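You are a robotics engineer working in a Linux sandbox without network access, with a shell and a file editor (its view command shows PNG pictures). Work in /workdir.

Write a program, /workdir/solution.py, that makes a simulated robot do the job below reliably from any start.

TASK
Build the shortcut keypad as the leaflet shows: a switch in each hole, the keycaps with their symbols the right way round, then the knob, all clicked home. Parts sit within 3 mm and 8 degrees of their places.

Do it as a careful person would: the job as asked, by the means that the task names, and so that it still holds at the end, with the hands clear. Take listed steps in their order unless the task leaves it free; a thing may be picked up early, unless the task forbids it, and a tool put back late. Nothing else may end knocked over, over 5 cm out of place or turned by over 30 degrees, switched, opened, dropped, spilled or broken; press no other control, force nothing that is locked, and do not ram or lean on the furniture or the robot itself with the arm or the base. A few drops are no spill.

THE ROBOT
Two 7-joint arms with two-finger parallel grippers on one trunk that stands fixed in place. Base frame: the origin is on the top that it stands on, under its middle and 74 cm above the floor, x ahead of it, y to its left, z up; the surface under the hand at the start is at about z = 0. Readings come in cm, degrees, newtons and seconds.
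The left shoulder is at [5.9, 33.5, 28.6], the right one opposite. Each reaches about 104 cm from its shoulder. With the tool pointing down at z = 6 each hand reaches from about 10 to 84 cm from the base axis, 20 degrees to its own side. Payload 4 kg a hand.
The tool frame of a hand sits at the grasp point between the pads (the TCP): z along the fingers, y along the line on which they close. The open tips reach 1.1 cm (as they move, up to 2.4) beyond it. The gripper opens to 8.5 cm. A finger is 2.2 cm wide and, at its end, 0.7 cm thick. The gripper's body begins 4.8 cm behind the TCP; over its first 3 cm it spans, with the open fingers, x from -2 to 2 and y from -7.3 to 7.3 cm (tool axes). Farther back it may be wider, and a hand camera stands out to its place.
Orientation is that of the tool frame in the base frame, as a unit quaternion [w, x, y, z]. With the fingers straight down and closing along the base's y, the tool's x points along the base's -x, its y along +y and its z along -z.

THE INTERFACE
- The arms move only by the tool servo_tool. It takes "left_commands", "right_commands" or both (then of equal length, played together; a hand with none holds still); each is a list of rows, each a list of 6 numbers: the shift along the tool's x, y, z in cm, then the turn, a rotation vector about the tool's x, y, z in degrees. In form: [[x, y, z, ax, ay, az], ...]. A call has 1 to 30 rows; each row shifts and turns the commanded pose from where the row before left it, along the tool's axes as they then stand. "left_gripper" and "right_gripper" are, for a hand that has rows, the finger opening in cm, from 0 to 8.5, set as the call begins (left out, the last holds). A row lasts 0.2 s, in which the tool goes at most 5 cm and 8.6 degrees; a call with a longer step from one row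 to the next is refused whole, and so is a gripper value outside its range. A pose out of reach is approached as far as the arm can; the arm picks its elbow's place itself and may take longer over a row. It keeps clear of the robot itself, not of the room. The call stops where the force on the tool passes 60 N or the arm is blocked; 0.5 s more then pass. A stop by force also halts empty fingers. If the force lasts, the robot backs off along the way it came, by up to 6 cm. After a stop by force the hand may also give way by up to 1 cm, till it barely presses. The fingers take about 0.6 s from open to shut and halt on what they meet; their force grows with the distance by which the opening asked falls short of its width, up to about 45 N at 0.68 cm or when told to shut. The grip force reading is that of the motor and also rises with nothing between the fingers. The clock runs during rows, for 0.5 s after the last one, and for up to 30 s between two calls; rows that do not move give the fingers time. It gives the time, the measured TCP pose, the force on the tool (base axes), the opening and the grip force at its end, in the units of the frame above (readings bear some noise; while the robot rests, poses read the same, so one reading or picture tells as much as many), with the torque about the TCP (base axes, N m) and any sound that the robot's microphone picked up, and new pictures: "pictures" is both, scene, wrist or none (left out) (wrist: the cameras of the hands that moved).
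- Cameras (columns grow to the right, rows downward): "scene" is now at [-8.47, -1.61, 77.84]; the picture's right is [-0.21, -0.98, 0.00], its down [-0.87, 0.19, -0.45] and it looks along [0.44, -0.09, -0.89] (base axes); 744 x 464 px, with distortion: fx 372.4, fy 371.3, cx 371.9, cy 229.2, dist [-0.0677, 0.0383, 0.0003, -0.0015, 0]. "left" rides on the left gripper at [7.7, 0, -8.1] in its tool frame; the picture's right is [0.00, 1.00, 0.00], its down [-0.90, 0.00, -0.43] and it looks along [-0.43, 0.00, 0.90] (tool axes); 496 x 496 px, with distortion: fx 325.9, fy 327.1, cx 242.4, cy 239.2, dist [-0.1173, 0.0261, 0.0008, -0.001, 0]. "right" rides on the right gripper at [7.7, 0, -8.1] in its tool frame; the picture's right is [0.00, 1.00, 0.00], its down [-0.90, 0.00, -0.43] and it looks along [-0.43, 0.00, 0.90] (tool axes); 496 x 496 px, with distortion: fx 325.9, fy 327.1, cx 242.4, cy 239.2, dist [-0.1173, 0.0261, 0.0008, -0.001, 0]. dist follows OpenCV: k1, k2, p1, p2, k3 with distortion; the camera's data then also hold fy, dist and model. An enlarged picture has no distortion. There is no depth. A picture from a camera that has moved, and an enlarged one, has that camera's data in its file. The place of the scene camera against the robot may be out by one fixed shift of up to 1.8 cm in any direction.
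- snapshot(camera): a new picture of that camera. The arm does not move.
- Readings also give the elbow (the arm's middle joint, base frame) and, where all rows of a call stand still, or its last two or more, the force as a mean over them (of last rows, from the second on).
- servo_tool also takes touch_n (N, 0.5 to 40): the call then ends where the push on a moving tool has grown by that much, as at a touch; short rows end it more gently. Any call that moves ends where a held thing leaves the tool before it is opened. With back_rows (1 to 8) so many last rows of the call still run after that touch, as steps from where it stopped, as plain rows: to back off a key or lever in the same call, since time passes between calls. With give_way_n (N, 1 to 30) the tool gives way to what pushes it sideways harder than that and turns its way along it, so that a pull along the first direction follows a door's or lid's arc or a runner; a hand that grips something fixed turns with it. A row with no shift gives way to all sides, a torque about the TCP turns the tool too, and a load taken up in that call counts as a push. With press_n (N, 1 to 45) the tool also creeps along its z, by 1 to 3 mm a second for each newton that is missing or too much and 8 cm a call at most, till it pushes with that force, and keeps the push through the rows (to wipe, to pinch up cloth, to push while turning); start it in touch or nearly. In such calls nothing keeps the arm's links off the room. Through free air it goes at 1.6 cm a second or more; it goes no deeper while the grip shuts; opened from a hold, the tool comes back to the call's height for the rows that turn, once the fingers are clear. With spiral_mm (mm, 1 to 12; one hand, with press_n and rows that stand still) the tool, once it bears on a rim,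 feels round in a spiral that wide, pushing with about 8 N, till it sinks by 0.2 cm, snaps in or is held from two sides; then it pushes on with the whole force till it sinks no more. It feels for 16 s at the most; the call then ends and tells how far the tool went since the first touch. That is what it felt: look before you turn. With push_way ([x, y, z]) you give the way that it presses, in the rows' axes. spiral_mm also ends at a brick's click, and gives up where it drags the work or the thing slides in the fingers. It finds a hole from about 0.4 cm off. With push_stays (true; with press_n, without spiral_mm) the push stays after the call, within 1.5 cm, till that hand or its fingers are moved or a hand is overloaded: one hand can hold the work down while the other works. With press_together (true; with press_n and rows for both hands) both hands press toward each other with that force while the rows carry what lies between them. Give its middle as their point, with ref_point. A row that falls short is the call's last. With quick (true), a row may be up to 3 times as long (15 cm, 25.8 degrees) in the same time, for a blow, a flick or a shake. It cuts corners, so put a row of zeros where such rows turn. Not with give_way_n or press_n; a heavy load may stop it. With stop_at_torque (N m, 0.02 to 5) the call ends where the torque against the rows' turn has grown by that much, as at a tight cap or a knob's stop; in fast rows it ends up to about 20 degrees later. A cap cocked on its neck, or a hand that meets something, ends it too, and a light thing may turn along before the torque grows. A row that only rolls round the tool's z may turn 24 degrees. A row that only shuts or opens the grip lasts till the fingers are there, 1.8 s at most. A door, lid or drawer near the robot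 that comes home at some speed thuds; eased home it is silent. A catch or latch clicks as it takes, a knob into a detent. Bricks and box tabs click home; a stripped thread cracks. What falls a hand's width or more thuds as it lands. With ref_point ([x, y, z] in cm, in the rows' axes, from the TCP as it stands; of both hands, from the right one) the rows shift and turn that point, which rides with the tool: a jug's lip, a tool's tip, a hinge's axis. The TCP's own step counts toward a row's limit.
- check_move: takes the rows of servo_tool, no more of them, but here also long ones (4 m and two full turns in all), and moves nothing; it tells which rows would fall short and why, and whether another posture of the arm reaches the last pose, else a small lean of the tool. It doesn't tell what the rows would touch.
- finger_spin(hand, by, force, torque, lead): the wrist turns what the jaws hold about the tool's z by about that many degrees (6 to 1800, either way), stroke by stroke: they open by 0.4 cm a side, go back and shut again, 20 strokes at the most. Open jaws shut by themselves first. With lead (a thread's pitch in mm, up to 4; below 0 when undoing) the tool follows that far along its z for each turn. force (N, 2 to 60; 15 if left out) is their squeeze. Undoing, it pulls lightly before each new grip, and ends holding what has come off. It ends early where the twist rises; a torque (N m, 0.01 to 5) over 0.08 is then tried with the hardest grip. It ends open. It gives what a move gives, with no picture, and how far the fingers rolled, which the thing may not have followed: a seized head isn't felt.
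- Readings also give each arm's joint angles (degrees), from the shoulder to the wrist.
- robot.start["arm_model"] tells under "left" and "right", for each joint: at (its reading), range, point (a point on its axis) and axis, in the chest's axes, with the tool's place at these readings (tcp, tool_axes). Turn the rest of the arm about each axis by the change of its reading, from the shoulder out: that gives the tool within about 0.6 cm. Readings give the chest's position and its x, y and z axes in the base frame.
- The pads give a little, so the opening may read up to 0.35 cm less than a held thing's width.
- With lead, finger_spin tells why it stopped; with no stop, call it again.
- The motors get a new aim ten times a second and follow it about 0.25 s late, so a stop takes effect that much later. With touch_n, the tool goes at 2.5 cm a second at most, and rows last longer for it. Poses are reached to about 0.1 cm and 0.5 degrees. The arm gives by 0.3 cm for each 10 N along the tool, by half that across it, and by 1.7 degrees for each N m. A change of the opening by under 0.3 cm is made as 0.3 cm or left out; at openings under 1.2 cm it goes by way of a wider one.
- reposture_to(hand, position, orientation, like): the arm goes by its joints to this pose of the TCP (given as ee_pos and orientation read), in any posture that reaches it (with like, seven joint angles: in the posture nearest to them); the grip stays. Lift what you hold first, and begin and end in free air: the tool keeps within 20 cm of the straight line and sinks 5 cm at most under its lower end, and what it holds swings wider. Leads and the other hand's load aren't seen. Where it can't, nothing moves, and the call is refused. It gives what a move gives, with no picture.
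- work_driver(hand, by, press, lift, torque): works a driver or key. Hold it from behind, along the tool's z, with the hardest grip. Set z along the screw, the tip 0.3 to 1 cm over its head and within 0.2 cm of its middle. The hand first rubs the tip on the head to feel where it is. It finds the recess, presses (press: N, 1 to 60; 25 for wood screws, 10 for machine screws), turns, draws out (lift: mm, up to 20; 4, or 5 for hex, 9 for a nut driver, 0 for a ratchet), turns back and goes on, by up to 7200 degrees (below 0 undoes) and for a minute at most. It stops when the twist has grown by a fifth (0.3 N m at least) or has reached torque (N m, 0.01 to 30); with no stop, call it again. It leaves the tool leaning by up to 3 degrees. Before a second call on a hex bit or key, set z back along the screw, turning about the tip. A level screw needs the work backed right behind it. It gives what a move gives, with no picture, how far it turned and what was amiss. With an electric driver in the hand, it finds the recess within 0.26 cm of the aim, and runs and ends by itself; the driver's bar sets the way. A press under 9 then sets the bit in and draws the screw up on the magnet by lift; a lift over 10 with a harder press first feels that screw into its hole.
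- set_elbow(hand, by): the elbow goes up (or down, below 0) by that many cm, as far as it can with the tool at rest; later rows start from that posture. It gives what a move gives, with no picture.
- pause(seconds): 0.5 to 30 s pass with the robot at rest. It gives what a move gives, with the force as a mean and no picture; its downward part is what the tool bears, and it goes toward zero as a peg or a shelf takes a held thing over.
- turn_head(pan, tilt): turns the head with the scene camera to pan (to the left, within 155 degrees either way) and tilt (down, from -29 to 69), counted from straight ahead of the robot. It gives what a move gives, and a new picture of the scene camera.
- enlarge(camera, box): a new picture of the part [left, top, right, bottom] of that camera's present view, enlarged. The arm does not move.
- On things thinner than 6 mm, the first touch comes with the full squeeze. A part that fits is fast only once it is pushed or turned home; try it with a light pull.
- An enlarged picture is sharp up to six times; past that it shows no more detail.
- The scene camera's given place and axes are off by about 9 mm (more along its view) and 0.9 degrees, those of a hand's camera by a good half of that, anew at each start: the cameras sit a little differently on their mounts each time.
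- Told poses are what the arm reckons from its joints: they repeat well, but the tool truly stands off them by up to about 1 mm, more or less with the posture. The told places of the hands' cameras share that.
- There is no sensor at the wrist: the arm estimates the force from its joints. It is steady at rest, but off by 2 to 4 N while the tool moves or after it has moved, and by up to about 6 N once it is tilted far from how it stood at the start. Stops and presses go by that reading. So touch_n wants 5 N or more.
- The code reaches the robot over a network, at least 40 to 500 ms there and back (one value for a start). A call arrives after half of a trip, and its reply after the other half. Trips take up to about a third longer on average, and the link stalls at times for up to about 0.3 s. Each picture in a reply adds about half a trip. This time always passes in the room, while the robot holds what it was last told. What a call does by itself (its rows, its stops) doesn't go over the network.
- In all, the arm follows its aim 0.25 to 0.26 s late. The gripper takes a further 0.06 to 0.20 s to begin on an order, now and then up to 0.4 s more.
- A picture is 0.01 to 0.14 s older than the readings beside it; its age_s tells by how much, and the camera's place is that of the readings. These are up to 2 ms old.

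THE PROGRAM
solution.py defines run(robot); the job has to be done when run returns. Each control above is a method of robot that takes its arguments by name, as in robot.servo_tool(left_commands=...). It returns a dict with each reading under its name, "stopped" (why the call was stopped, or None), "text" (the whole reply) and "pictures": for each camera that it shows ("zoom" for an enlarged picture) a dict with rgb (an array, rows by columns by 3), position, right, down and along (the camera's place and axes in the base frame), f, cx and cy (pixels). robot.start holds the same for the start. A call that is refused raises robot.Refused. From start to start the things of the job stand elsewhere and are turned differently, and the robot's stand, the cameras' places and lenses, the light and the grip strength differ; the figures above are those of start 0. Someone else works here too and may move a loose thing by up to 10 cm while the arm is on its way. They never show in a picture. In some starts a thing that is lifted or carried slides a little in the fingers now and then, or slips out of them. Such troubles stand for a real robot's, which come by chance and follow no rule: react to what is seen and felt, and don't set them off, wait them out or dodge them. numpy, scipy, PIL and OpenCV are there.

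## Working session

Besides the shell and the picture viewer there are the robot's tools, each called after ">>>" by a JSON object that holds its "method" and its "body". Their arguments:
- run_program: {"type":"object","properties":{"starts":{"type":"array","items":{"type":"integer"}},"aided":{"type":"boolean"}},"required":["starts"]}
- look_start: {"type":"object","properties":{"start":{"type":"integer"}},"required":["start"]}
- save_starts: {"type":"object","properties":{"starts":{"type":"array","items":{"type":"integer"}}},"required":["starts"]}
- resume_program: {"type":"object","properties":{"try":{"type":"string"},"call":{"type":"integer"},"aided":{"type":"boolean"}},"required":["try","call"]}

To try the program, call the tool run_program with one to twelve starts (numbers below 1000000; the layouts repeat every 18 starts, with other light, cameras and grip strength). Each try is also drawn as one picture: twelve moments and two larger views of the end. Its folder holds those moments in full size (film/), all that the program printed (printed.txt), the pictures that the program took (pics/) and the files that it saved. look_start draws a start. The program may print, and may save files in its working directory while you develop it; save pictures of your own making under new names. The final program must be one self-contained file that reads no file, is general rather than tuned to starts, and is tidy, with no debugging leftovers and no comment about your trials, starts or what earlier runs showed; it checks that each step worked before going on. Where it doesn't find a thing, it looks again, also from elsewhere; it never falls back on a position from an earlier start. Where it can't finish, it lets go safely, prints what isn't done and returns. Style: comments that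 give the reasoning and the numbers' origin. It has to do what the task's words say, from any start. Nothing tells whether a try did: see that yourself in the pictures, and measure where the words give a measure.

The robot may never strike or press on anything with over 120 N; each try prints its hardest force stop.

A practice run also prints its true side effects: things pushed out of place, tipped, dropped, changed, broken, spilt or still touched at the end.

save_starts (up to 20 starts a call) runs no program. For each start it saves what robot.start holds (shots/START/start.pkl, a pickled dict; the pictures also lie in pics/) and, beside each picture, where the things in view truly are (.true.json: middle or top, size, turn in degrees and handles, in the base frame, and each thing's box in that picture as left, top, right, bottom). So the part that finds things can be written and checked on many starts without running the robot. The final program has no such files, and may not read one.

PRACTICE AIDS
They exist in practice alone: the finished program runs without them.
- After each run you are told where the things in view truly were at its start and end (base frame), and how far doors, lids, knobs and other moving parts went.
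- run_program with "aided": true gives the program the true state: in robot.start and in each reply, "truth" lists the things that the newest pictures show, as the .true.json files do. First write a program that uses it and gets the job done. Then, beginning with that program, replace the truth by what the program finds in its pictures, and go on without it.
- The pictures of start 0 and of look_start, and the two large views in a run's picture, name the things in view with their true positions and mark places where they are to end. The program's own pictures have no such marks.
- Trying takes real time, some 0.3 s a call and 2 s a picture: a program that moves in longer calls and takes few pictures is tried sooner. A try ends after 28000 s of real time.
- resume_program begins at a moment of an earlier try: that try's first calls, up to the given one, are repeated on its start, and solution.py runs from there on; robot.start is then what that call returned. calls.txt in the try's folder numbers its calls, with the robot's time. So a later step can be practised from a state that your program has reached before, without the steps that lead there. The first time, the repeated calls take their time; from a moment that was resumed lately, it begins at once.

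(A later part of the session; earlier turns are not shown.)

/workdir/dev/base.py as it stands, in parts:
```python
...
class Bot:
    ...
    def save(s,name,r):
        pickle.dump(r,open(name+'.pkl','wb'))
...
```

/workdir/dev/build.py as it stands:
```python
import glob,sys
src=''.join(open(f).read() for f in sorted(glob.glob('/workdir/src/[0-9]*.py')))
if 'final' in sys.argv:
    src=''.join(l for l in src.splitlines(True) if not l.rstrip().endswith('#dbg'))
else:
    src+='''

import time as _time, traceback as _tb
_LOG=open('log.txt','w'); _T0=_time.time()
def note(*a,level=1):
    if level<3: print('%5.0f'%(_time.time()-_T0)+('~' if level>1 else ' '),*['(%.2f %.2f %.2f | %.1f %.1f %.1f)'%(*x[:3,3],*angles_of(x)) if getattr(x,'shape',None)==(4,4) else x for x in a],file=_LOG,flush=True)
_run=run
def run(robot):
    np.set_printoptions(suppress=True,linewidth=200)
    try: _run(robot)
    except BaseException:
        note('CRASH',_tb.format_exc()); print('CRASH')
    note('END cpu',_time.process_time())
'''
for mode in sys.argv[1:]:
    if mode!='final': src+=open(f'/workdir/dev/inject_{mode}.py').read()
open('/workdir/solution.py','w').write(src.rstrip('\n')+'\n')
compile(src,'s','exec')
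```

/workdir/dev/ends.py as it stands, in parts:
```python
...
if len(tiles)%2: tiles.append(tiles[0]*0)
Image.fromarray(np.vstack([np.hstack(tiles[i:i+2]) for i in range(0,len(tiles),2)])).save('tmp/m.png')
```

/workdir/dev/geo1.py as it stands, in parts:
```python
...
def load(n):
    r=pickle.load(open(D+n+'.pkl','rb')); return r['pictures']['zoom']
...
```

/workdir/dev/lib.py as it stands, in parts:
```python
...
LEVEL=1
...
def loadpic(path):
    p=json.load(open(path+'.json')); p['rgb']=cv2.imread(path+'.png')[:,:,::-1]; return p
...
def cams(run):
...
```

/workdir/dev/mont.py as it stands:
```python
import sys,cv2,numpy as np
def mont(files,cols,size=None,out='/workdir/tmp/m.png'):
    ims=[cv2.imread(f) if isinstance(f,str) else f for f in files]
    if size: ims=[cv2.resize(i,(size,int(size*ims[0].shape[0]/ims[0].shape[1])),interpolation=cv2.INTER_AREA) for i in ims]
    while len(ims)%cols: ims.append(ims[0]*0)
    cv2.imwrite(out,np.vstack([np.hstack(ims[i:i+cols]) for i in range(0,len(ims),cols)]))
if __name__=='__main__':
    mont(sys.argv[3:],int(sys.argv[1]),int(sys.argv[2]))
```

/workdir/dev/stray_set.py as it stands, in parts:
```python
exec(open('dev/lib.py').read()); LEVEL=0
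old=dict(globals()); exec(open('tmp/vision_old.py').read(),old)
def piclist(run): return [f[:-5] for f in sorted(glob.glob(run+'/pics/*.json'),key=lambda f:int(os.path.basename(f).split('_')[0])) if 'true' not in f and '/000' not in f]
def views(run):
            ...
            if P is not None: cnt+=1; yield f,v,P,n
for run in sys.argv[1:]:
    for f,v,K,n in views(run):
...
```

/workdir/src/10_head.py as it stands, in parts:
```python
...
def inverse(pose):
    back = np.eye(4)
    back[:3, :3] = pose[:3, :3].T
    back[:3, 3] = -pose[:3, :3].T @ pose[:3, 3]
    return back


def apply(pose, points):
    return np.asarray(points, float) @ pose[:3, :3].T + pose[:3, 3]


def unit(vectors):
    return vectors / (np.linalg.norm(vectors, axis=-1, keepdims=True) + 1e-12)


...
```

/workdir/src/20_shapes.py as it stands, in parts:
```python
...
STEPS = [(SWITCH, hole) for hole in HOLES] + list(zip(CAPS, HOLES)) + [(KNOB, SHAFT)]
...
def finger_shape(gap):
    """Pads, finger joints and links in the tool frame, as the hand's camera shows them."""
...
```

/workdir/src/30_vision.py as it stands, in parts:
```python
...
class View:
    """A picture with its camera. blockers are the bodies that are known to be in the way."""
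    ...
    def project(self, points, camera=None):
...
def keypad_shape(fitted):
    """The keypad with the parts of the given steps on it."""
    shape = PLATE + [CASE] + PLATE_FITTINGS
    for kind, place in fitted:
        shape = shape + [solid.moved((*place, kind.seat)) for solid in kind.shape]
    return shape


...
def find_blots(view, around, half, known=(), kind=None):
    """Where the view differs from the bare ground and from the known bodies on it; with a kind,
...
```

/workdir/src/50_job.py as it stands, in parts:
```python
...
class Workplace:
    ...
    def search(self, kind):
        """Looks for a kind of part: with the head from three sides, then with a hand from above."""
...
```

```bash
cd /workdir && for r in runs/027_*; do echo "$r steps=$(grep -c '=== step' $r/log.txt) snaps=$(grep -c 'heard' $r/log.txt) printed=[$(cat $r/printed.txt | head -c 200)]"; grep -E "TROUBLE|STRAY|swept|STOP|CRASH|keypad found|heard.*(thud|crack)" $r/log.txt | cut -c1-150; grep "pressed 40" $r/log.txt | sed -n '1p;9p;10p;18p;19p' | cut -c1-120;  grep "sink 40" $r/log.txt | cut -c1-200| sed -n '1p;19p'; grep -A2 "pressed 40" $r/log.txt | grep -o "keypad fit.*" | awk '{print $(NF-1)"/"$NF}' | tr '\n' ' '; echo; done; sed -n 1,40p dev/inject_drop.py | cut -c1-170; python dev/build.py drop
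```

```text
runs/027_start14 steps=19 snaps=19 printed=[]
  192    pressed 40 False [0.12 0.01 0.01] [-1.3, -0.6, 4.7] 0.0
  682    pressed 40 False [ 0.09 -0.08 -0.06] [-0.7, 1.6, 2.9] 0.0
  790    pressed 40 False [ 0.09  0.03 -0.02] [0.3, 1.6, 2.7] 0.0
 1365    pressed 40 False [ 0.26  0.08 -0.01] [-1.7, -1.2, 3.3] 0.0
 1433    pressed 40 False [-0.03  0.01 -0.02] [-1.9, -2.2, 1.1] 0.0
  192~    sink 40 4.97 [-1.3, -0.6, 4.7] stopped in row 20 (right hand): the force on the tool changed by as mu
 1433~    sink 40 5.97 [-1.9, -2.2, 1.1] stopped in row 21 (right hand): the force on the tool changed by as mu
0.99/0.91 1.0/0.84 1.0/0.85 1.0/0.9 1.0/0.84 0.99/0.9 0.99/0.84 1.0/0.84 1.0/0.85 0.99/0.84 0.99/0.81 1.0/0.83 1.0/0.76 0.95/0.78 1.0/0.85 1.0/0.83 1.0/0.83 1.0/0.83 1.0/0.86 
runs/027_start4 steps=19 snaps=19 printed=[]
  218    pressed 40 False [-0.02 -0.02 -0.02] [0.7, 0.2, 4.6] 0.0
  674    pressed 40 False [ 0.03 -0.08 -0.02] [-1.2, -1.0, 4.3] 0.0
  741    pressed 40 False [ 0.06 -0.09 -0.02] [-0.5, -0.2, 4.7] 0.0
 1268    pressed 40 False [ 0.05  0.09 -0.01] [-0.4, 0.0, 4.4] 0.0
 1334    pressed 40 False [ 0.05  0.01 -0.01] [-1.8, -0.2, 2.6] 0.0
  218~    sink 40 4.97 [0.7, 0.2, 4.6] stopped in row 21 (left hand): the force on the tool changed by as muc
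 1334~    sink 40 5.95 [-1.8, -0.2, 2.6] stopped in row 18 (right hand): the force on the tool changed by as mu
1.0/0.74 1.0/0.78 1.0/0.8 0.99/0.77 0.98/0.87 0.99/0.86 1.0/0.87 1.0/0.9 0.98/0.88 1.0/0.8 1.0/0.82 1.0/0.83 0.99/0.78 0.99/0.78 1.0/0.87 0.98/0.87 1.0/0.83 0.99/0.78 0.98/0.88 

# practice only: lets each part fall once on or near the keypad
_insert=Builder.insert; _done=set(); _rng=None
def _dropping(self,arm,place):
    global _rng
    if _rng is None: _rng=np.random.default_rng(int(abs(self.keypad[0,3])*1000))
    n=len(self.fitted)
    if n in _done or n in (0,1,3,5): return _insert(self,arm,place)
    _done.add(n)
    at=apply(self.keypad,(_rng.uniform(-7.5,7.5),_rng.uniform(-5,5),0)); goal=arm.pose.copy(); goal[:2,3]=at[:2]
    if self.headroom(arm,[goal],3.0)<1: return _insert(self,arm,place)
    arm.move_near(goal); v=_rng.normal(0,1.0,2); asked=arm.asked
    note('INJECT drop',arm.load[0].name,apply(inverse(self.keypad),at).round(1),v.round(1))
    try: arm.servo([[*v.tolist(),0,0,0,0]]*2+[STILL],asked+1.0)
    except Trouble: pass
    arm.set_gap(asked)
    raise Trouble('injected')
Builder.insert=_dropping
```

>>> {"method": "run_program", "body": {"starts": [11,9,8,2], "aided": true}}

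```text
start 11: the program ran to its end; ended at 2238 s after 2077 calls; force stops 0; side effects: none; picture: runs/028_start11/film.png
truly, at the start (base frame, cm): shortcut keypad middle [20.1, 0.2, 1.5], turned 178.0 degrees; key mechanism middle [15.2, -18.5, 0.8], turned -106.0 degrees; key mechanism middle [3.6, 25.4, 0.8], turned -87.0 degrees; key mechanism middle [29.0, 8.2, 0.8], turned -104.0 degrees; key mechanism middle [26.7, 18.5, 0.8], turned -6.0 degrees; key mechanism middle [21.8, 18.1, 0.8], turned -42.0 degrees; key mechanism middle [14.8, 24.1, 0.8], turned -24.0 degrees; key mechanism middle [42.1, 23.2, 0.8], turned -102.0 degrees; key mechanism middle [38.2, 16.5, 0.8], turned 175.0 degrees; key mechanism middle [28.2, 13.9, 0.8], turned 77.0 degrees; red keycap middle [15.6, -27.4, 0.6], turned -89.0 degrees; green keycap middle [21.9, -23.7, 0.6], turned -7.0 degrees; yellow keycap middle [42.5, -17.7, 0.6], turned -49.0 degrees; black keycap middle [23.9, -9.6, 0.6], turned -82.0 degrees; blue keycap middle [32.2, -11.9, 0.6], turned 15.0 degrees; white keycap middle [45.1, -23.8, 0.6], turned 120.0 degrees
truly, at the end (base frame, cm): shortcut keypad middle [20.1, 0.3, 1.5], turned 177.0 degrees; key mechanism middle [17.6, -1.3, 1.9], turned -93.0 degrees; key mechanism middle [20.2, 2.0, 1.9], turned -93.0 degrees; key mechanism middle [22.4, -1.5, 1.9], turned -93.0 degrees; key mechanism middle [20.0, -1.4, 1.9], turned -3.0 degrees; key mechanism middle [15.2, -1.2, 1.9], turned -3.0 degrees; key mechanism middle [25.0, 1.8, 1.9], turned -3.0 degrees; key mechanism middle [17.8, 2.1, 1.9], turned -93.0 degrees; key mechanism middle [24.8, -1.6, 1.9], turned 177.0 degrees; key mechanism middle [22.6, 1.9, 1.9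], turned -93.0 degrees; red keycap middle [24.8, -1.6, 2.9], turned 177.0 degrees; green keycap middle [22.4, -1.5, 2.9], turned 178.0 degrees; yellow keycap middle [20.0, -1.4, 2.9], turned -2.0 degrees; black keycap middle [17.6, -1.3, 2.9], turned -92.0 degrees; blue keycap middle [15.2, -1.2, 2.9], turned 177.0 degrees; white keycap middle [26.8, 1.4, 2.2], turned 177.0 degrees
Stopped because the white keycap could not be fitted. Not fitted: white keycap, orange keycap, purple keycap, teal keycap, knob.

start 9: the program ran to its end; ended at 4706 s after 3567 calls; force stops 0; side effects: none; picture: runs/028_start9/film.png
truly, at the start (base frame, cm): shortcut keypad middle [21.6, -4.3, 1.5], turned -47.0 degrees; key mechanism middle [35.0, -6.3, 0.8], turned 102.0 degrees; key mechanism middle [42.3, 3.2, 0.8], turned 157.0 degrees; key mechanism middle [36.6, -10.0, 0.8], turned -172.0 degrees; key mechanism middle [21.9, 25.4, 0.8], turned -48.0 degrees; key mechanism middle [36.3, 10.8, 0.8], turned -74.0 degrees; key mechanism middle [8.7, 6.1, 0.8], turned 172.0 degrees; key mechanism middle [33.0, 4.0, 0.8], turned 96.0 degrees; key mechanism middle [38.0, 0.0, 0.8], turned -142.0 degrees; key mechanism middle [23.5, 11.1, 0.8], turned 165.0 degrees; red keycap middle [17.4, -26.8, 0.6], turned 49.0 degrees; green keycap middle [30.4, -30.5, 0.6], turned 60.0 degrees; yellow keycap middle [41.4, -14.7, 0.6], turned -173.0 degrees; black keycap middle [17.1, -20.4, 0.6], turned -29.0 degrees; blue keycap middle [15.8, -15.5, 0.6], turned -97.0 degrees; white keycap middle [45.4, -28.1, 0.6], turned -37.0 degrees
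truly, at the end (base frame, cm): shortcut keypad middle [21.8, -4.3, 1.5], turned -47.0 degrees; key mechanism middle [20.5, -5.5, 1.9], turned 43.0 degrees; key mechanism middle [26.3, -6.6, 1.9], turned -137.0 degrees; key mechanism middle [17.2, -1.9, 1.9], turned -47.0 degrees; key mechanism middle [18.9, -3.7, 1.9], turned 133.0 degrees; key mechanism middle [19.7, 0.4, 1.9], turned -137.0 degrees; key mechanism middle [22.1, -7.2, 1.9], turned 43.0 degrees; red keycap middle [19.7, 0.4, 2.9], turned -47.0 degrees; green keycap middle [21.4, -1.4, 2.9], turned -47.0 degrees; yellow keycap middle [23.0, -3.1, 2.9], turned 133.0 degrees; black keycap middle [24.6, -4.9, 2.9], turned -47.0 degrees; blue keycap middle [26.3, -6.6, 2.9], turned -47.0 degrees; white keycap middle [17.2, -1.9, 2.9], turned -47.0 degrees; orange keycap middle [18.9, -3.7, 2.9], turned -137.0 degrees; purple keycap middle [21.7, -4.1, 2.5], turned -47.0 degrees; teal keycap middle [40.7, -9.0, 0.6], turned 18.0 degrees
Stopped because the purple keycap could not be fitted. Not fitted: purple keycap, teal keycap, knob.

start 8: the program ran to its end; ended at 2368 s after 2199 calls; force stops 0; side effects: none; picture: runs/028_start8/film.png
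truly, at the start (base frame, cm): shortcut keypad middle [18.4, -5.8, 1.5], turned 73.0 degrees; key mechanism middle [13.9, 13.1, 0.8], turned 97.0 degrees; key mechanism middle [32.1, 7.1, 0.8], turned -85.0 degrees; key mechanism middle [23.5, 10.2, 0.8], turned -80.0 degrees; key mechanism middle [36.8, 21.5, 0.8], turned 104.0 degrees; key mechanism middle [21.9, 18.3, 0.8], turned 52.0 degrees; key mechanism middle [22.3, 23.0, 0.8], turned 108.0 degrees; key mechanism middle [40.7, 4.9, 0.8], turned 84.0 degrees; key mechanism middle [9.4, 6.6, 0.8], turned -95.0 degrees; key mechanism middle [32.6, 12.0, 0.8], turned -151.0 degrees; red keycap middle [28.3, -36.4, 0.6], turned -169.0 degrees; green keycap middle [11.9, -28.7, 0.6], turned -82.0 degrees; yellow keycap middle [37.0, -25.1, 0.6], turned -156.0 degrees; black keycap middle [31.4, -10.1, 0.6], turned -102.0 degrees; blue keycap middle [21.4, -22.4, 0.6], turned -133.0 degrees; white keycap middle [28.6, -42.3, 0.6], turned -73.0 degrees
truly, at the end (base frame, cm): shortcut keypad middle [17.5, -13.7, 1.5], turned 73.0 degrees; key mechanism middle [19.1, -14.2, 1.9], turned 73.0 degrees; key mechanism middle [15.1, -15.5, 1.9], turned -107.0 degrees; key mechanism middle [18.4, -16.5, 1.9], turned -17.0 degrees; key mechanism middle [17.7, -18.8, 1.9], turned 73.0 degrees; key mechanism middle [19.8, -11.9, 1.9], turned -107.0 degrees; key mechanism middle [16.6, -10.9, 1.9], turned 73.0 degrees; key mechanism middle [17.3, -8.6, 1.9], turned -107.0 degrees; key mechanism middle [15.9, -13.2, 1.9], turned 163.0 degrees; red keycap middle [14.4, -17.7, 2.9], turned -107.0 degrees; green keycap middle [15.1, -15.5, 2.9], turned 73.0 degrees; yellow keycap middle [7.5, -20.9, 0.9], turned -59.0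 degrees; black keycap middle [32.1, -11.5, 0.6], turned -86.0 degrees; blue keycap middle [21.4, -22.4, 0.6], turned -133.0 degrees; white keycap middle [28.6, -42.3, 0.6], turned -73.0 degrees; orange keycap middle [31.0, -16.1, 0.6], turned 28.0 degrees
Stopped because the yellow keycap could not be fitted. Not fitted: yellow keycap, black keycap, blue keycap, white keycap, orange keycap, purple keycap, teal keycap, knob.

start 2: the program ran to its end; ended at 3381 s after 2171 calls; force stops 0; side effects: none; picture: runs/028_start2/film.png
truly, at the start (base frame, cm): shortcut keypad middle [50.1, -8.1, 1.5], turned 6.0 degrees; key mechanism middle [32.8, -7.4, 0.8], turned 4.0 degrees; key mechanism middle [39.1, -13.8, 0.8], turned 157.0 degrees; key mechanism middle [20.8, -16.3, 0.8], turned -81.0 degrees; key mechanism middle [47.4, 3.9, 0.8], turned 176.0 degrees; key mechanism middle [42.9, 7.3, 0.8], turned -92.0 degrees; key mechanism middle [28.3, -10.8, 0.8], turned -165.0 degrees; key mechanism middle [54.7, 0.8, 0.8], turned -40.0 degrees; key mechanism middle [29.5, -0.7, 0.8], turned -142.0 degrees; key mechanism middle [27.9, -5.3, 0.8], turned 87.0 degrees; red keycap middle [63.3, 3.0, 0.6], turned -59.0 degrees; green keycap middle [76.6, -16.4, 0.6], turned 167.0 degrees; yellow keycap middle [68.5, -0.9, 0.6], turned -17.0 degrees; black keycap middle [50.3, -29.0, 0.6], turned 151.0 degrees; blue keycap middle [61.6, -18.5, 0.6], turned -51.0 degrees; white keycap middle [75.3, -9.1, 0.6], turned -64.0 degrees
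truly, at the end (base frame, cm): shortcut keypad middle [50.3, -7.6, 1.5], turned 5.0 degrees; key mechanism middle [45.4, -6.3, 1.9], turned 5.0 degrees; key mechanism middle [52.6, -5.7, 1.9], turned -175.0 degrees; key mechanism middle [48.1, -9.5, 1.9], turned 5.0 degrees; key mechanism middle [47.8, -6.1, 1.9], turned -175.0 degrees; key mechanism middle [45.7, -9.7, 1.9], turned -85.0 degrees; key mechanism middle [50.5, -9.3, 1.9], turned -85.0 degrees; key mechanism middle [52.9, -9.1, 1.9], turned 95.0 degrees; key mechanism middle [55.0, -5.5, 1.9], turned -175.0 degrees; key mechanism middle [50.2, -5.9, 1.9], turned 95.0 degrees; red keycap middle [45.4, -6.3, 2.9], turned 95.0 degrees; green keycap middle [47.8, -6.1, 2.9], turned 5.0 degrees; yellow keycap middle [50.2, -5.9, 2.9], turned 5.0 degrees; black keycap middle [52.6, -5.7, 2.9], turned 95.0 degrees; blue keycap middle [55.0, -5.5, 2.9], turned 6.0 degrees; white keycap middle [45.7, -9.7, 2.9], turned 5.0 degrees
```

```bash
cd /workdir; for r in runs/028_*; do echo "$r injected=$(grep -c INJECT $r/log.txt) blocked=$(grep -c -i 'blocked' $r/log.txt)"; done; for s in 11 9 8; do echo == $s; awk '/=== step/{buf=""} {buf=buf"\n"$0} END{print buf}' runs/028_start$s/log.txt | grep -E "INJECT|TROUBLE|STRAY|swept|STOP|plan |gripped|seen" | grep -v "no plan by plans_home" | cut -c1-165 | head -22; done
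```

```text
runs/028_start11 injected=11 blocked=0
runs/028_start2 injected=15 blocked=0
runs/028_start8 injected=7 blocked=0
runs/028_start9 injected=13 blocked=0
== 11
 2300  plan left white keycap (45.07 -23.69 0.00 | 119.7 0.0 -0.0) grip (45.07 -23.69 2.42 | 119.7 180.0 0.0) to (25.00 1.80 4.67 | -2.7 -180.0 0.0) home 124 barred 
 2305    seen [('whi', [45.1, -23.8], 0.87)] [(0.81, 0.96, [0.84, 0.27])]
 2305  plan left white keycap (45.07 -23.78 0.00 | 119.7 -0.0 0.0) grip (45.07 -23.78 2.42 | 119.7 180.0 0.0) to (25.00 1.80 4.67 | 177.3 180.0 -0.0) home 93 barred 
 2310    gripped (45.11 -23.76 2.41 | 119.7 179.9 0.1) 1.79 16.8 [0.0, -1.2, 1.0]
 2317  INJECT drop white keycap [-6.6 -1.4  0. ] [-1.6  0.3]
 2319  TROUBLE <run_path>.Trouble: injected
 2322  TROUBLE <run_path>.Trouble: the left arm does not reach its goal
 2325  TROUBLE <run_path>.Trouble: the left arm does not reach its goal
 2329  TROUBLE <run_path>.Trouble: the left arm does not reach its goal
 2333  TROUBLE <run_path>.Trouble: the left arm does not reach its goal
 2336  TROUBLE <run_path>.Trouble: the left arm does not reach its goal
 2340  TROUBLE <run_path>.Trouble: the left arm does not reach its goal
 2343  TROUBLE <run_path>.Trouble: the left arm does not reach its goal
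 2347  TROUBLE <run_path>.Trouble: the left arm does not reach its goal
 2350  TROUBLE <run_path>.Trouble: the left arm does not reach its goal
 2354  TROUBLE <run_path>.Trouble: the left arm does not reach its goal
 2357  TROUBLE <run_path>.Trouble: the left arm does not reach its goal
 2361  TROUBLE <run_path>.Trouble: the left arm does not reach its goal
 2364  TROUBLE <run_path>.Trouble: the left arm does not reach its goal
 2367  TROUBLE <run_path>.Trouble: the left arm does not reach its goal
 2370  TROUBLE <run_path>.Trouble: the left arm does not reach its goal
 2373  TROUBLE <run_path>.Trouble: the left arm does not reach its goal
== 9
 2795  plan left purple keycap (24.80 7.83 0.00 | 43.0 -0.0 0.0) grip (24.80 7.83 2.42 | 133.0 180.0 0.0) to (20.53 -5.42 4.68 | 132.6 -180.0 0.0) home 0 barred 0
 2798    seen [('pur', [24.8, 7.8], 0.94), ('kno', [29.9, 9.6], 0.94)] [(0.85, 0.98, [0.99])]
 2798  plan left purple keycap (24.77 7.79 0.01 | 43.0 0.0 0.0) grip (24.77 7.79 2.42 | 133.0 180.0 0.0) to (20.53 -5.42 4.68 | 132.6 -180.0 0.0) home 0 barred 0
 2804    gripped (24.75 7.76 2.44 | 132.9 179.8 0.1) 1.8 19.1 [0.2, -1.9, -0.3]
 2810  INJECT drop purple keycap [0.3 2.7 0. ] [-0.6  1.3]
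 2813  TROUBLE <run_path>.Trouble: injected
 3059  TROUBLE <run_path>.Trouble: the purple keycap is not to be found
 3305  TROUBLE <run_path>.Trouble: the purple keycap is not to be found
 3527  TROUBLE <run_path>.Trouble: the purple keycap is not to be found
 3751  TROUBLE <run_path>.Trouble: the purple keycap is not to be found
 3976  TROUBLE <run_path>.Trouble: the purple keycap is not to be found
 4199  TROUBLE <run_path>.Trouble: the purple keycap is not to be found
 4429  TROUBLE <run_path>.Trouble: the purple keycap is not to be found
 4655  TROUBLE <run_path>.Trouble: the purple keycap is not to be found
 4884  TROUBLE <run_path>.Trouble: the purple keycap is not to be found
== 8
 2454  plan left yellow keycap (36.49 -24.87 0.00 | 24.0 -0.0 -0.0) grip (36.49 -24.87 2.42 | 24.0 180.0 0.0) to (15.92 -13.14 4.67 | 72.7 -180.0 -0.0) home 66 barre
 2459    seen [('ora', [31.1, -16.1], 0.93), ('yel', [37.0, -25.1], 0.92), ('tea', [25.9, -23.5], 0.91), ('pur', [34.0, -31.4], 0.88)] [(0.82, 0.99, [0.96, 0.9])]
 2460  plan left yellow keycap (37.02 -25.06 0.01 | 24.6 -0.0 0.0) grip (37.02 -25.06 2.42 | 24.6 180.0 0.0) to (15.92 -13.14 4.67 | 72.7 -180.0 -0.0) home 66 barred
 2467    gripped (37.04 -25.03 2.42 | 24.2 179.9 0.4) 1.8 17.5 [-0.2, 1.5, -0.5]
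 2475  INJECT drop yellow keycap [-7.2  4.8  0. ] [-0.  -0.7]
 2478  TROUBLE <run_path>.Trouble: injected
 2482  TROUBLE <run_path>.Trouble: the left arm does not reach its goal
 2487  TROUBLE <run_path>.Trouble: the left arm does not reach its goal
 2491  TROUBLE <run_path>.Trouble: the left arm does not reach its goal
 2496  TROUBLE <run_path>.Trouble: the left arm does not reach its goal
 2500  TROUBLE <run_path>.Trouble: the left arm does not reach its goal
 2504  TROUBLE <run_path>.Trouble: the left arm does not reach its goal
 2508  TROUBLE <run_path>.Trouble: the left arm does not reach its goal
 2512  TROUBLE <run_path>.Trouble: the left arm does not reach its goal
 2517  TROUBLE <run_path>.Trouble: the left arm does not reach its goal
 2521  TROUBLE <run_path>.Trouble: the left arm does not reach its goal
 2525  TROUBLE <run_path>.Trouble: the left arm does not reach its goal
 2529  TROUBLE <run_path>.Trouble: the left arm does not reach its goal
 2533  TROUBLE <run_path>.Trouble: the left arm does not reach its goal
 2537  TROUBLE <run_path>.Trouble: the left arm does not reach its goal
 2541  TROUBLE <run_path>.Trouble: the left arm does not reach its goal
 2546  TROUBLE <run_path>.Trouble: the left arm does not reach its goal
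```

```bash
cd /workdir && for s in 11 8; do awk '/=== step/{buf=""} {buf=buf"\n"$0} END{print buf}' runs/028_start$s/log.txt | grep -B3 -A12 "INJECT" | cut -c1-175; tail -4 runs/028_start$s/log.txt | cut -c1-175; done; awk '/=== step/{buf=""} {buf=buf"\n"$0} END{print buf}' runs/028_start9/log.txt | grep -A60 "INJECT" | grep -E "stray\?|home\?|keypad fit" | head -14 | cut -c1-170
```

```text
 2310    gripped (45.11 -23.76 2.41 | 119.7 179.9 0.1) 1.79 16.8 [0.0, -1.2, 1.0]
 2312~   travel left (25.00 1.80 6.81 | 177.3 180.0 -0.0) 1 [69.3, 70.5, 52.1, 40.5, 131.3, -82.8, -157.8]
 2316~    elbow 10.9 10.0 [ 0.03 -0.06  0.05 -0.2  -0.01 -0.34]
 2317  INJECT drop white keycap [-6.6 -1.4  0. ] [-1.6  0.3]
 2319  TROUBLE <run_path>.Trouble: injected
 2321     move missed by [-0.01 -0.08 -5.87 -0.11 -0.   -0.  ] [1.6, -1.6, 1.7]
 2321     move missed by [ 0.   -0.07 -5.88  0.    0.    0.  ] [1.4, -1.5, 1.7]
 2322     move missed by [ 0.   -0.07 -5.88  0.    0.    0.  ] [1.4, -1.5, 1.7]
 2322     move missed by [ 0.   -0.07 -5.88  0.    0.    0.  ] [1.4, -1.6, 1.6]
 2322  TROUBLE <run_path>.Trouble: the left arm does not reach its goal
 2324     move missed by [ 0.  0. -6.  0.  0.  0.] [1.5, -1.6, 1.7]
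 2324     move missed by [ 0.  0. -6.  0.  0.  0.] [1.5, -1.6, 1.7]
 2325     move missed by [ 0.  0. -6.  0.  0.  0.] [1.4, -1.5, 1.6]
 2325     move missed by [ 0.  0. -6.  0.  0.  0.] [1.5, -1.6, 1.7]
 2325  TROUBLE <run_path>.Trouble: the left arm does not reach its goal
 2327     move missed by [ 0.  0. -6.  0.  0.  0.] [1.3, -1.6, 1.8]
 2385     move missed by [ 0.  0. -6.  0.  0.  0.] [1.2, -1.8, 1.9]
 2386     move missed by [ 0.  0. -6.  0.  0.  0.] [1.2, -2.0, 1.9]
 2386~   travel left (45.00 43.00 38.00 | 180.0 180.0 0.0) 1 [106.0, 52.2, 74.8, 120.7, 119.3, -60.5, -175.6]
 2389  END cpu 209.797071577
 2464    bench 0.01
 2467    gripped (37.04 -25.03 2.42 | 24.2 179.9 0.4) 1.8 17.5 [-0.2, 1.5, -0.5]
 2469~   travel left (15.92 -13.14 6.81 | 72.7 -180.0 -0.0) 1 [56.6, 61.6, -14.5, 50.2, 13.7, 69.8, 87.2]
 2475  INJECT drop yellow keycap [-7.2  4.8  0. ] [-0.  -0.7]
 2478  TROUBLE <run_path>.Trouble: injected
 2480     move missed by [ 0.07 -0.02 -4.32 -0.    0.    0.  ] [2.2, 1.8, 0.0]
 2481     move missed by [ 0.07  0.   -4.36  0.    0.    0.  ] [2.1, 1.9, 0.0]
 2482     move missed by [ 0.07 -0.01 -4.35 -0.    0.    0.  ] [2.1, 1.8, -0.1]
 2482     move missed by [ 0.07  0.   -4.35  0.    0.    0.  ] [2.2, 2.0, -0.2]
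 2482  TROUBLE <run_path>.Trouble: the left arm does not reach its goal
 2484     move missed by [ 0.  0. -6.  0.  0.  0.] [2.2, 1.7, -0.3]
 2485     move missed by [ 0.01  0.   -6.    0.    0.    0.  ] [2.3, 1.8, -0.2]
 2486     move missed by [ 0.   -0.01 -6.    0.    0.    0.  ] [2.3, 1.9, -0.2]
 2487     move missed by [ 0.  0. -6.  0.  0.  0.] [2.2, 2.0, -0.2]
 2487  TROUBLE <run_path>.Trouble: the left arm does not reach its goal
 2489     move missed by [ 0.    0.01 -6.    0.    0.    0.  ] [2.3, 1.8, -0.1]
 2560     move missed by [ 0.  0. -6.  0.  0.  0.] [1.9, 1.7, -0.1]
 2561     move missed by [ 0.  0. -6.  0.  0.  0.] [2.0, 1.6, -0.1]
 2561~   travel left (45.00 43.00 38.00 | 180.0 180.0 0.0) 1 [81.4, 42.7, -2.4, 87.3, 2.3, 49.9, 22.5]
 2565  END cpu 250.155461352
 2819    keypad fit (21.78 -4.25 1.59 | -47.4 -0.0 -0.0) 0.99 0.92
 2819    home? purple keycap [ 0.07 -0.03  0.1 ] -1.6 (1.0, 0.43, [0.02])
 2820~    stray? [22.1 -4.5  1.6] 2.4 []
 2826    keypad fit (21.78 -4.23 1.59 | -47.4 0.0 0.0) 1.0 0.88
 2826    home? purple keycap [-0.09  0.07  0.1 ] -3.8 (1.0, 0.47, [-0.02])
 2828~    stray? [21.8 -3.   1.6] 2.4 []
 2836    keypad fit (21.79 -4.28 1.63 | -47.3 -0.0 0.0) 1.0 0.91
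 2836    home? purple keycap [-0.01  0.02  0.1 ] 2.3 (1.0, 0.31, [0.26])
 2837~    stray? [21.5 -3.8  1.6] 2.4 []
 2848    keypad fit (21.83 -4.23 1.61 | -47.4 0.0 0.0) 1.0 0.91
 2848    home? purple keycap [-0.05 -0.06  0.1 ] 0.1 (1.0, 0.45, [0.27])
 2856    keypad fit (21.78 -4.26 1.61 | -47.4 -0.0 -0.0) 1.0 0.92
 2856    home? purple keycap [-0.07 -0.04  0.1 ] -0.9 (1.0, 0.42, [0.05])
 2858~    stray? [21.1 -3.   1.6] 2.4 []
```

```bash
cd /workdir && python - <<'E'
import glob,re
for f in sorted(glob.glob('runs/02[0-8]_*/log.txt')):
    L=open(f).read().splitlines(); neg=[]; lo=99
    for i,l in enumerate(L):
        if m:=re.search(r'travel (\w+) .*\[(.*?)\]$',l):
            q=list(map(float,m[2].split(','))); lo=min(lo,q[5])
            if q[5]<0 and abs(q[4])>80: neg.append((i,m[1]))
    if lo<5: print(f,'min q6',lo,'flipped',len(neg),neg[:1],neg[-1:])
L=open('runs/028_start11/log.txt').read().splitlines()
for i,l in enumerate(L):
    if (m:=re.search(r'travel left .*\[(.*?)\]$',l)) and (q:=list(map(float,m[1].split(','))))[5]<0 and abs(q[4])>80:
        print('\n'.join(x[:170] for x in L[i-22:i+14] if re.search('travel|elbow|plan l',x))); break
import pickle
s=pickle.load(open('shots/11/start.pkl','rb')); print(s['arm_model']['left']['range'])
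E
```

```text
runs/020_start16/log.txt min q6 -0.1 flipped 0 [] []
runs/020_start29/log.txt min q6 -91.3 flipped 8 [(663, 'right')] [(1157, 'right')]
runs/021_start23/log.txt min q6 -18.0 flipped 0 [] []
runs/024_start11/log.txt min q6 -105.4 flipped 124 [(506, 'right')] [(1899, 'left')]
runs/024_start15/log.txt min q6 -27.4 flipped 0 [] []
runs/024_start2/log.txt min q6 -107.2 flipped 16 [(1020, 'right')] [(1184, 'right')]
runs/024_start9/log.txt min q6 -37.8 flipped 0 [] []
runs/025_start10/log.txt min q6 -94.0 flipped 158 [(458, 'left')] [(1132, 'right')]
runs/025_start15/log.txt min q6 -92.4 flipped 37 [(457, 'left')] [(809, 'left')]
runs/026_start24/log.txt min q6 -9.4 flipped 0 [] []
runs/028_start11/log.txt min q6 -118.0 flipped 82 [(589, 'right')] [(1524, 'left')]
runs/028_start2/log.txt min q6 -51.9 flipped 2 [(1150, 'left')] [(1165, 'left')]
runs/028_start8/log.txt min q6 -96.3 flipped 27 [(606, 'left')] [(1598, 'left')]
runs/028_start9/log.txt min q6 -55.6 flipped 0 [] []
 1753~   travel left (20.07 -8.76 7.02 | 177.2 180.0 0.0) 1 [74.5, 23.3, 19.3, 136.3, -19.0, 22.7, -39.0]
 1762~   travel left (20.04 -8.89 9.00 | 177.3 180.0 0.0) 1 [85.5, 34.8, 20.8, 106.0, -17.8, 42.2, -52.1]
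 1765  plan left black keycap (20.01 -8.28 0.95 | -92.2 95.9 0.4) grip (19.95 -9.86 2.63 | 87.9 140.0 0.0) to (32.15 7.96 1.68 | 87.2 -130.0 0.0) aside 252 barred 0
 1765~   travel left (19.99 -8.91 8.43 | 87.9 180.0 0.0) 1 [85.5, 34.7, 21.0, 105.5, -17.6, 42.8, -52.2]
 1771  plan left black keycap (20.01 -8.31 1.01 | -92.3 96.3 0.0) grip (19.94 -9.89 2.69 | 87.7 140.0 0.0) to (32.15 7.97 1.68 | 87.2 -130.0 0.0) aside 251 barred 0
 1771~   travel left (19.94 -9.89 7.09 | 87.7 140.0 0.0) 1 [68.6, 34.6, -3.7, 104.6, 2.9, 41.2, 18.4]
 1781~   travel left (32.15 7.97 6.08 | 87.2 -130.0 0.0) 1 [78.6, 63.3, 1.3, 58.7, 8.4, 97.0, 12.7]
 1790     wide elbow [36.9, 55.38, 46.3] 10.9
 1795~    elbow 10.9 1.2 [ 0.05 -0.02 -0.1  -0.16 -0.06  0.15]
 1801~   travel left (32.08 6.33 9.00 | 87.1 180.0 0.0) 1 [-13.8, 45.2, -22.1, 138.7, 88.6, -34.4, 2.4]
 1807  plan left black keycap (32.00 6.48 0.01 | 15.1 0.0 0.0) grip (32.00 6.48 2.42 | 15.1 180.0 0.0) to (17.57 -1.34 4.68 | -2.8 -180.0 0.0) home 18 barred 0
 1807~   travel left (32.00 6.48 8.42 | 15.1 180.0 0.0) 1 [71.6, 30.5, 35.7, 118.9, 152.0, -38.8, -104.3]
 1812  plan left black keycap (32.05 6.50 0.01 | 15.1 0.0 -0.0) grip (32.05 6.50 2.42 | 15.1 180.0 0.0) to (17.57 -1.34 4.68 | -2.8 -180.0 0.0) home 18 barred 0
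 1812~   travel left (32.05 6.50 6.82 | 15.1 180.0 0.0) 1 [63.4, 29.4, 24.7, 118.9, 159.1, -35.9, -39.8]
 1820~   travel left (17.57 -1.34 6.82 | -2.8 -180.0 0.0) 1 [63.9, 31.6, 24.9, 120.0, 157.1, -33.0, -37.6]
[[-175.0, 175.0], [-126.0, 126.0], [-175.0, 175.0], [2.0, 145.0], [-175.0, 175.0], [-117.0, 117.0], [-175.0, 175.0]]
```

```bash
cd /workdir && cat > tmp/p9.py <<'E'
exec(open('dev/lib.py').read()); LEVEL=0
run='runs/028_start9'
src=open('dev/stray_set.py').read(); exec(src[src.index('def piclist'):src.index('for run in')])
vs=[x for x in views(run) if x[3]==16]
print([f for f,*_ in vs])
tiles=[]
for f,v,K,n in vs[:6]:
    c=v.project(apply(K,(-0.2,0,0.9))).astype(int); im=np.pad(v.picture['rgb'],((60,60),(60,60),(0,0)))[c[1]:c[1]+120,c[0]:c[0]+120]
    tiles.append(cv2.resize(im,(260,260),interpolation=cv2.INTER_CUBIC))
from PIL import Image
Image.fromarray(np.hstack(tiles)).save('tmp/m.png')
pickle.dump([(f,K,n,v.blockers[0][1]) for f,v,K,n in vs],open('tmp/p9.pkl','wb'))
E
time python tmp/p9.py 2>&1 | tail -3; cp solution.py tmp/sol_drop.py; cat > solution.py <<'E'
import numpy as np
def run(robot):
    for hand,y in (('left',1),('right',-1)):
        r=robot.reposture_to(hand=hand,position=[45,43*y,38],orientation=[0,0,1,0],like=list(robot.start[hand+'_joint angles']))
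    for hand,y,pos in (('left',1,[45,43,38]),('left',1,[34,10,34]),('left',1,[34,10,20])):
        try:
            r=robot.reposture_to(hand=hand,position=pos,orientation=[0,0,1,0],like=[0,30,0,90,0,60,150]); q=r[hand+'_joint angles']; print(pos,r['t'],q,r[hand+'_elbow'])
            f=list(q); f[4]=q[4]+(170 if q[4]<0 else -170); f[5]=-q[5]; f[6]=q[6]-180*np.sign(q[6])
            r=robot.reposture_to(hand=hand,position=pos,orientation=[0,0,1,0],like=f); print(' flip',r['t'],r[hand+'_joint angles'],r['stopped'],r['text'][:160])
            r=robot.reposture_to(hand=hand,position=pos,orientation=[0,0,1,0],like=q); print(' back',r['t'],r[hand+'_joint angles'],r['stopped'])
        except robot.Refused as e: print('refused',pos,e)
E
```

```text
['runs/028_start9/pics/1958_left', 'runs/028_start9/pics/1960_left', 'runs/028_start9/pics/1965_left', 'runs/028_start9/pics/1971_left', 'runs/028_start9/pics/1978_left', 'runs/028_start9/pics/1985_left']
real	0m29.112s
user	0m51.082s
sys	0m0.531s
```

View /workdir/tmp/m.png

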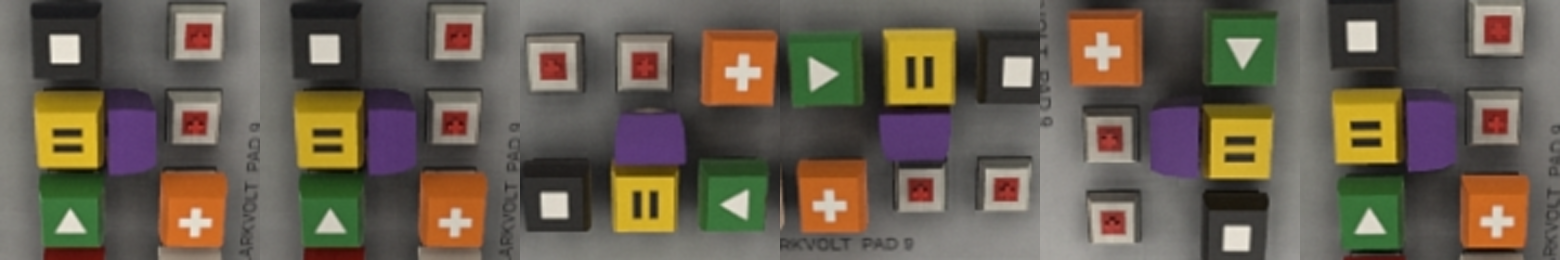

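>>> {"method": "run_program", "body": {"starts": [11], "aided": true}}

```text
start 11: the program ran to its end; ended at 69 s after 10 calls; force stops 0; side effects: none; picture: runs/029_start11/film.png
truly, at the start (base frame, cm): shortcut keypad middle [20.1, 0.2, 1.5], turned 178.0 degrees; key mechanism middle [15.2, -18.5, 0.8], turned -106.0 degrees; key mechanism middle [3.6, 25.4, 0.8], turned -87.0 degrees; key mechanism middle [29.0, 8.2, 0.8], turned -104.0 degrees; key mechanism middle [26.7, 18.5, 0.8], turned -6.0 degrees; key mechanism middle [21.8, 18.1, 0.8], turned -42.0 degrees; key mechanism middle [14.8, 24.1, 0.8], turned -24.0 degrees; key mechanism middle [42.1, 23.2, 0.8], turned -102.0 degrees; key mechanism middle [38.2, 16.5, 0.8], turned 175.0 degrees; key mechanism middle [28.2, 13.9, 0.8], turned 77.0 degrees; red keycap middle [15.6, -27.4, 0.6], turned -89.0 degrees; green keycap middle [21.9, -23.7, 0.6], turned -7.0 degrees; yellow keycap middle [42.5, -17.7, 0.6], turned -49.0 degrees; black keycap middle [23.9, -9.6, 0.6], turned -82.0 degrees; blue keycap middle [32.2, -11.9, 0.6], turned 15.0 degrees; white keycap middle [45.1, -23.8, 0.6], turned 120.0 degrees
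truly, at the end (base frame, cm): shortcut keypad middle [20.1, 0.2, 1.5], turned 178.0 degrees; key mechanism middle [15.2, -18.5, 0.8], turned -106.0 degrees; key mechanism middle [3.6, 25.4, 0.8], turned -87.0 degrees; key mechanism middle [29.0, 8.2, 0.8], turned -104.0 degrees; key mechanism middle [26.7, 18.5, 0.8], turned -6.0 degrees; key mechanism middle [21.8, 18.1, 0.8], turned -42.0 degrees; key mechanism middle [14.8, 24.1, 0.8], turned -24.0 degrees; key mechanism middle [42.1, 23.2, 0.8], turned -102.0 degrees; key mechanism middle [38.2, 16.5, 0.8], turned 175.0 degrees; key mechanism middle [28.2, 13.9, 0.8], turned 77.0 degrees; red keycap middle [15.6, -27.4, 0.6], turned -89.0 degrees; green keycap middle [21.9, -23.7, 0.6], turned -7.0 degrees; yellow keycap middle [42.5, -17.7, 0.6], turned -49.0 degrees; black keycap middle [23.9, -9.6, 0.6], turned -82.0 degrees; blue keycap middle [32.2, -11.9, 0.6], turned 15.0 degrees; white keycap middle [45.1, -23.8, 0.6], turned 120.0 degrees
[45, 43, 38] 7.3 [-56.0, 22.1, -63.3, 77.8, 19.7, 91.9, 175.4] [13.81, 46.19, 67.8]
refused [45, 43, 38] it found no way there; nothing moved
[34, 10, 34] 11.7 [21.9, 8.4, -20.3, 91.9, 2.9, 80.5, 137.7] [11.71, 31.29, 70.21]
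 flip 25.5 [13.6, 9.1, -30.3, 91.9, -175.3, -80.3, -44.3] None t: 25.5
left_ee_pos: [34.02, 10.02, 33.97]
left_orientation: [0.0, 0.001, 1.0, 0.0]
left_force: [-0.3, -1.3, -0.7]
left_wrist_torque: [0.0, -0.06, -0.08]
left_f
 back 40.8 [18.5, 8.3, -23.9, 92.2, 3.2, 80.0, 137.0] None
[34, 10, 20] 42.8 [20.3, 16.7, -23.8, 110.2, 8.3, 54.9, 131.7] [17.32, 29.4, 69.01]
 flip 55.4 [18.4, 16.7, -26.1, 110.3, -171.0, -54.8, -48.9] None t: 55.4
left_ee_pos: [34.02, 10.05, 20.01]
left_orientation: [0.001, -0.001, 1.0, 0.0]
left_force: [-0.5, -1.8, -1.1]
left_wrist_torque: [0.28, -0.11, 0.03]
lef
 back 68.5 [18.8, 16.6, -25.2, 110.4, 8.3, 54.6, 131.9] None
```

```bash
cd /workdir && python -c "
from PIL import Image
Image.open('runs/029_start11/film.png').crop((0,0,1280,600)).save('tmp/f.png')"; cat > tmp/p9b.py <<'E'
exec(open('dev/lib.py').read()); LEVEL=0
run='runs/028_start9'; C=cams(run); from PIL import Image
tiles=[]
for f,K,n,tool in pickle.load(open('tmp/p9.pkl','rb'))[1:6]:
    v=View(loadpic(f),C['left']); kind=STEPS[n][0]; built=[(keypad_shape(STEPS[:n]),K)]
    v.blockers=[(finger_shape(3.0),tool)]+built
    blots,ground=find_blots(v,K[:3,3],11,built,kind); top,bare,heat=find_blots.dbg
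    c=v.project(apply(K,(-0.1,0.1,1.8))).astype(int); col=v.image[c[1]-3:c[1]+4,c[0]-3:c[0]+4].mean((0,1))
    print(f[-10:],[apply(inverse(K),b)[:2].round(1).tolist() for b in blots],heat.max().round(2),col.round(),(unit(col)@unit(kind.shape[0].colour)).round(4),round(v.white))
    tiles.append(np.vstack([top[100:180,100:180],bare[100:180,100:180]]))
Image.fromarray(np.clip(cv2.resize(np.hstack(tiles),None,fx=2.5,fy=2.5),0,255).astype(np.uint8)).save('tmp/m.png')
E
python tmp/p9b.py
```

```text
/1960_left [[0.4, 0.1]] 0.28 [ 81.  54. 117.] 0.9998 255
/1965_left [[-0.9, 0.8]] 0.23 [ 86.  58. 122.] 0.9999 255
/1971_left [[-0.6, 0.1]] 0.21 [ 84.  58. 119.] 1.0 255
/1978_left [] 0.14 [ 88.  63. 122.] 0.9998 255
/1985_left [[-1.4, 0.4]] 0.21 [ 86.  58. 123.] 0.9999 255
```

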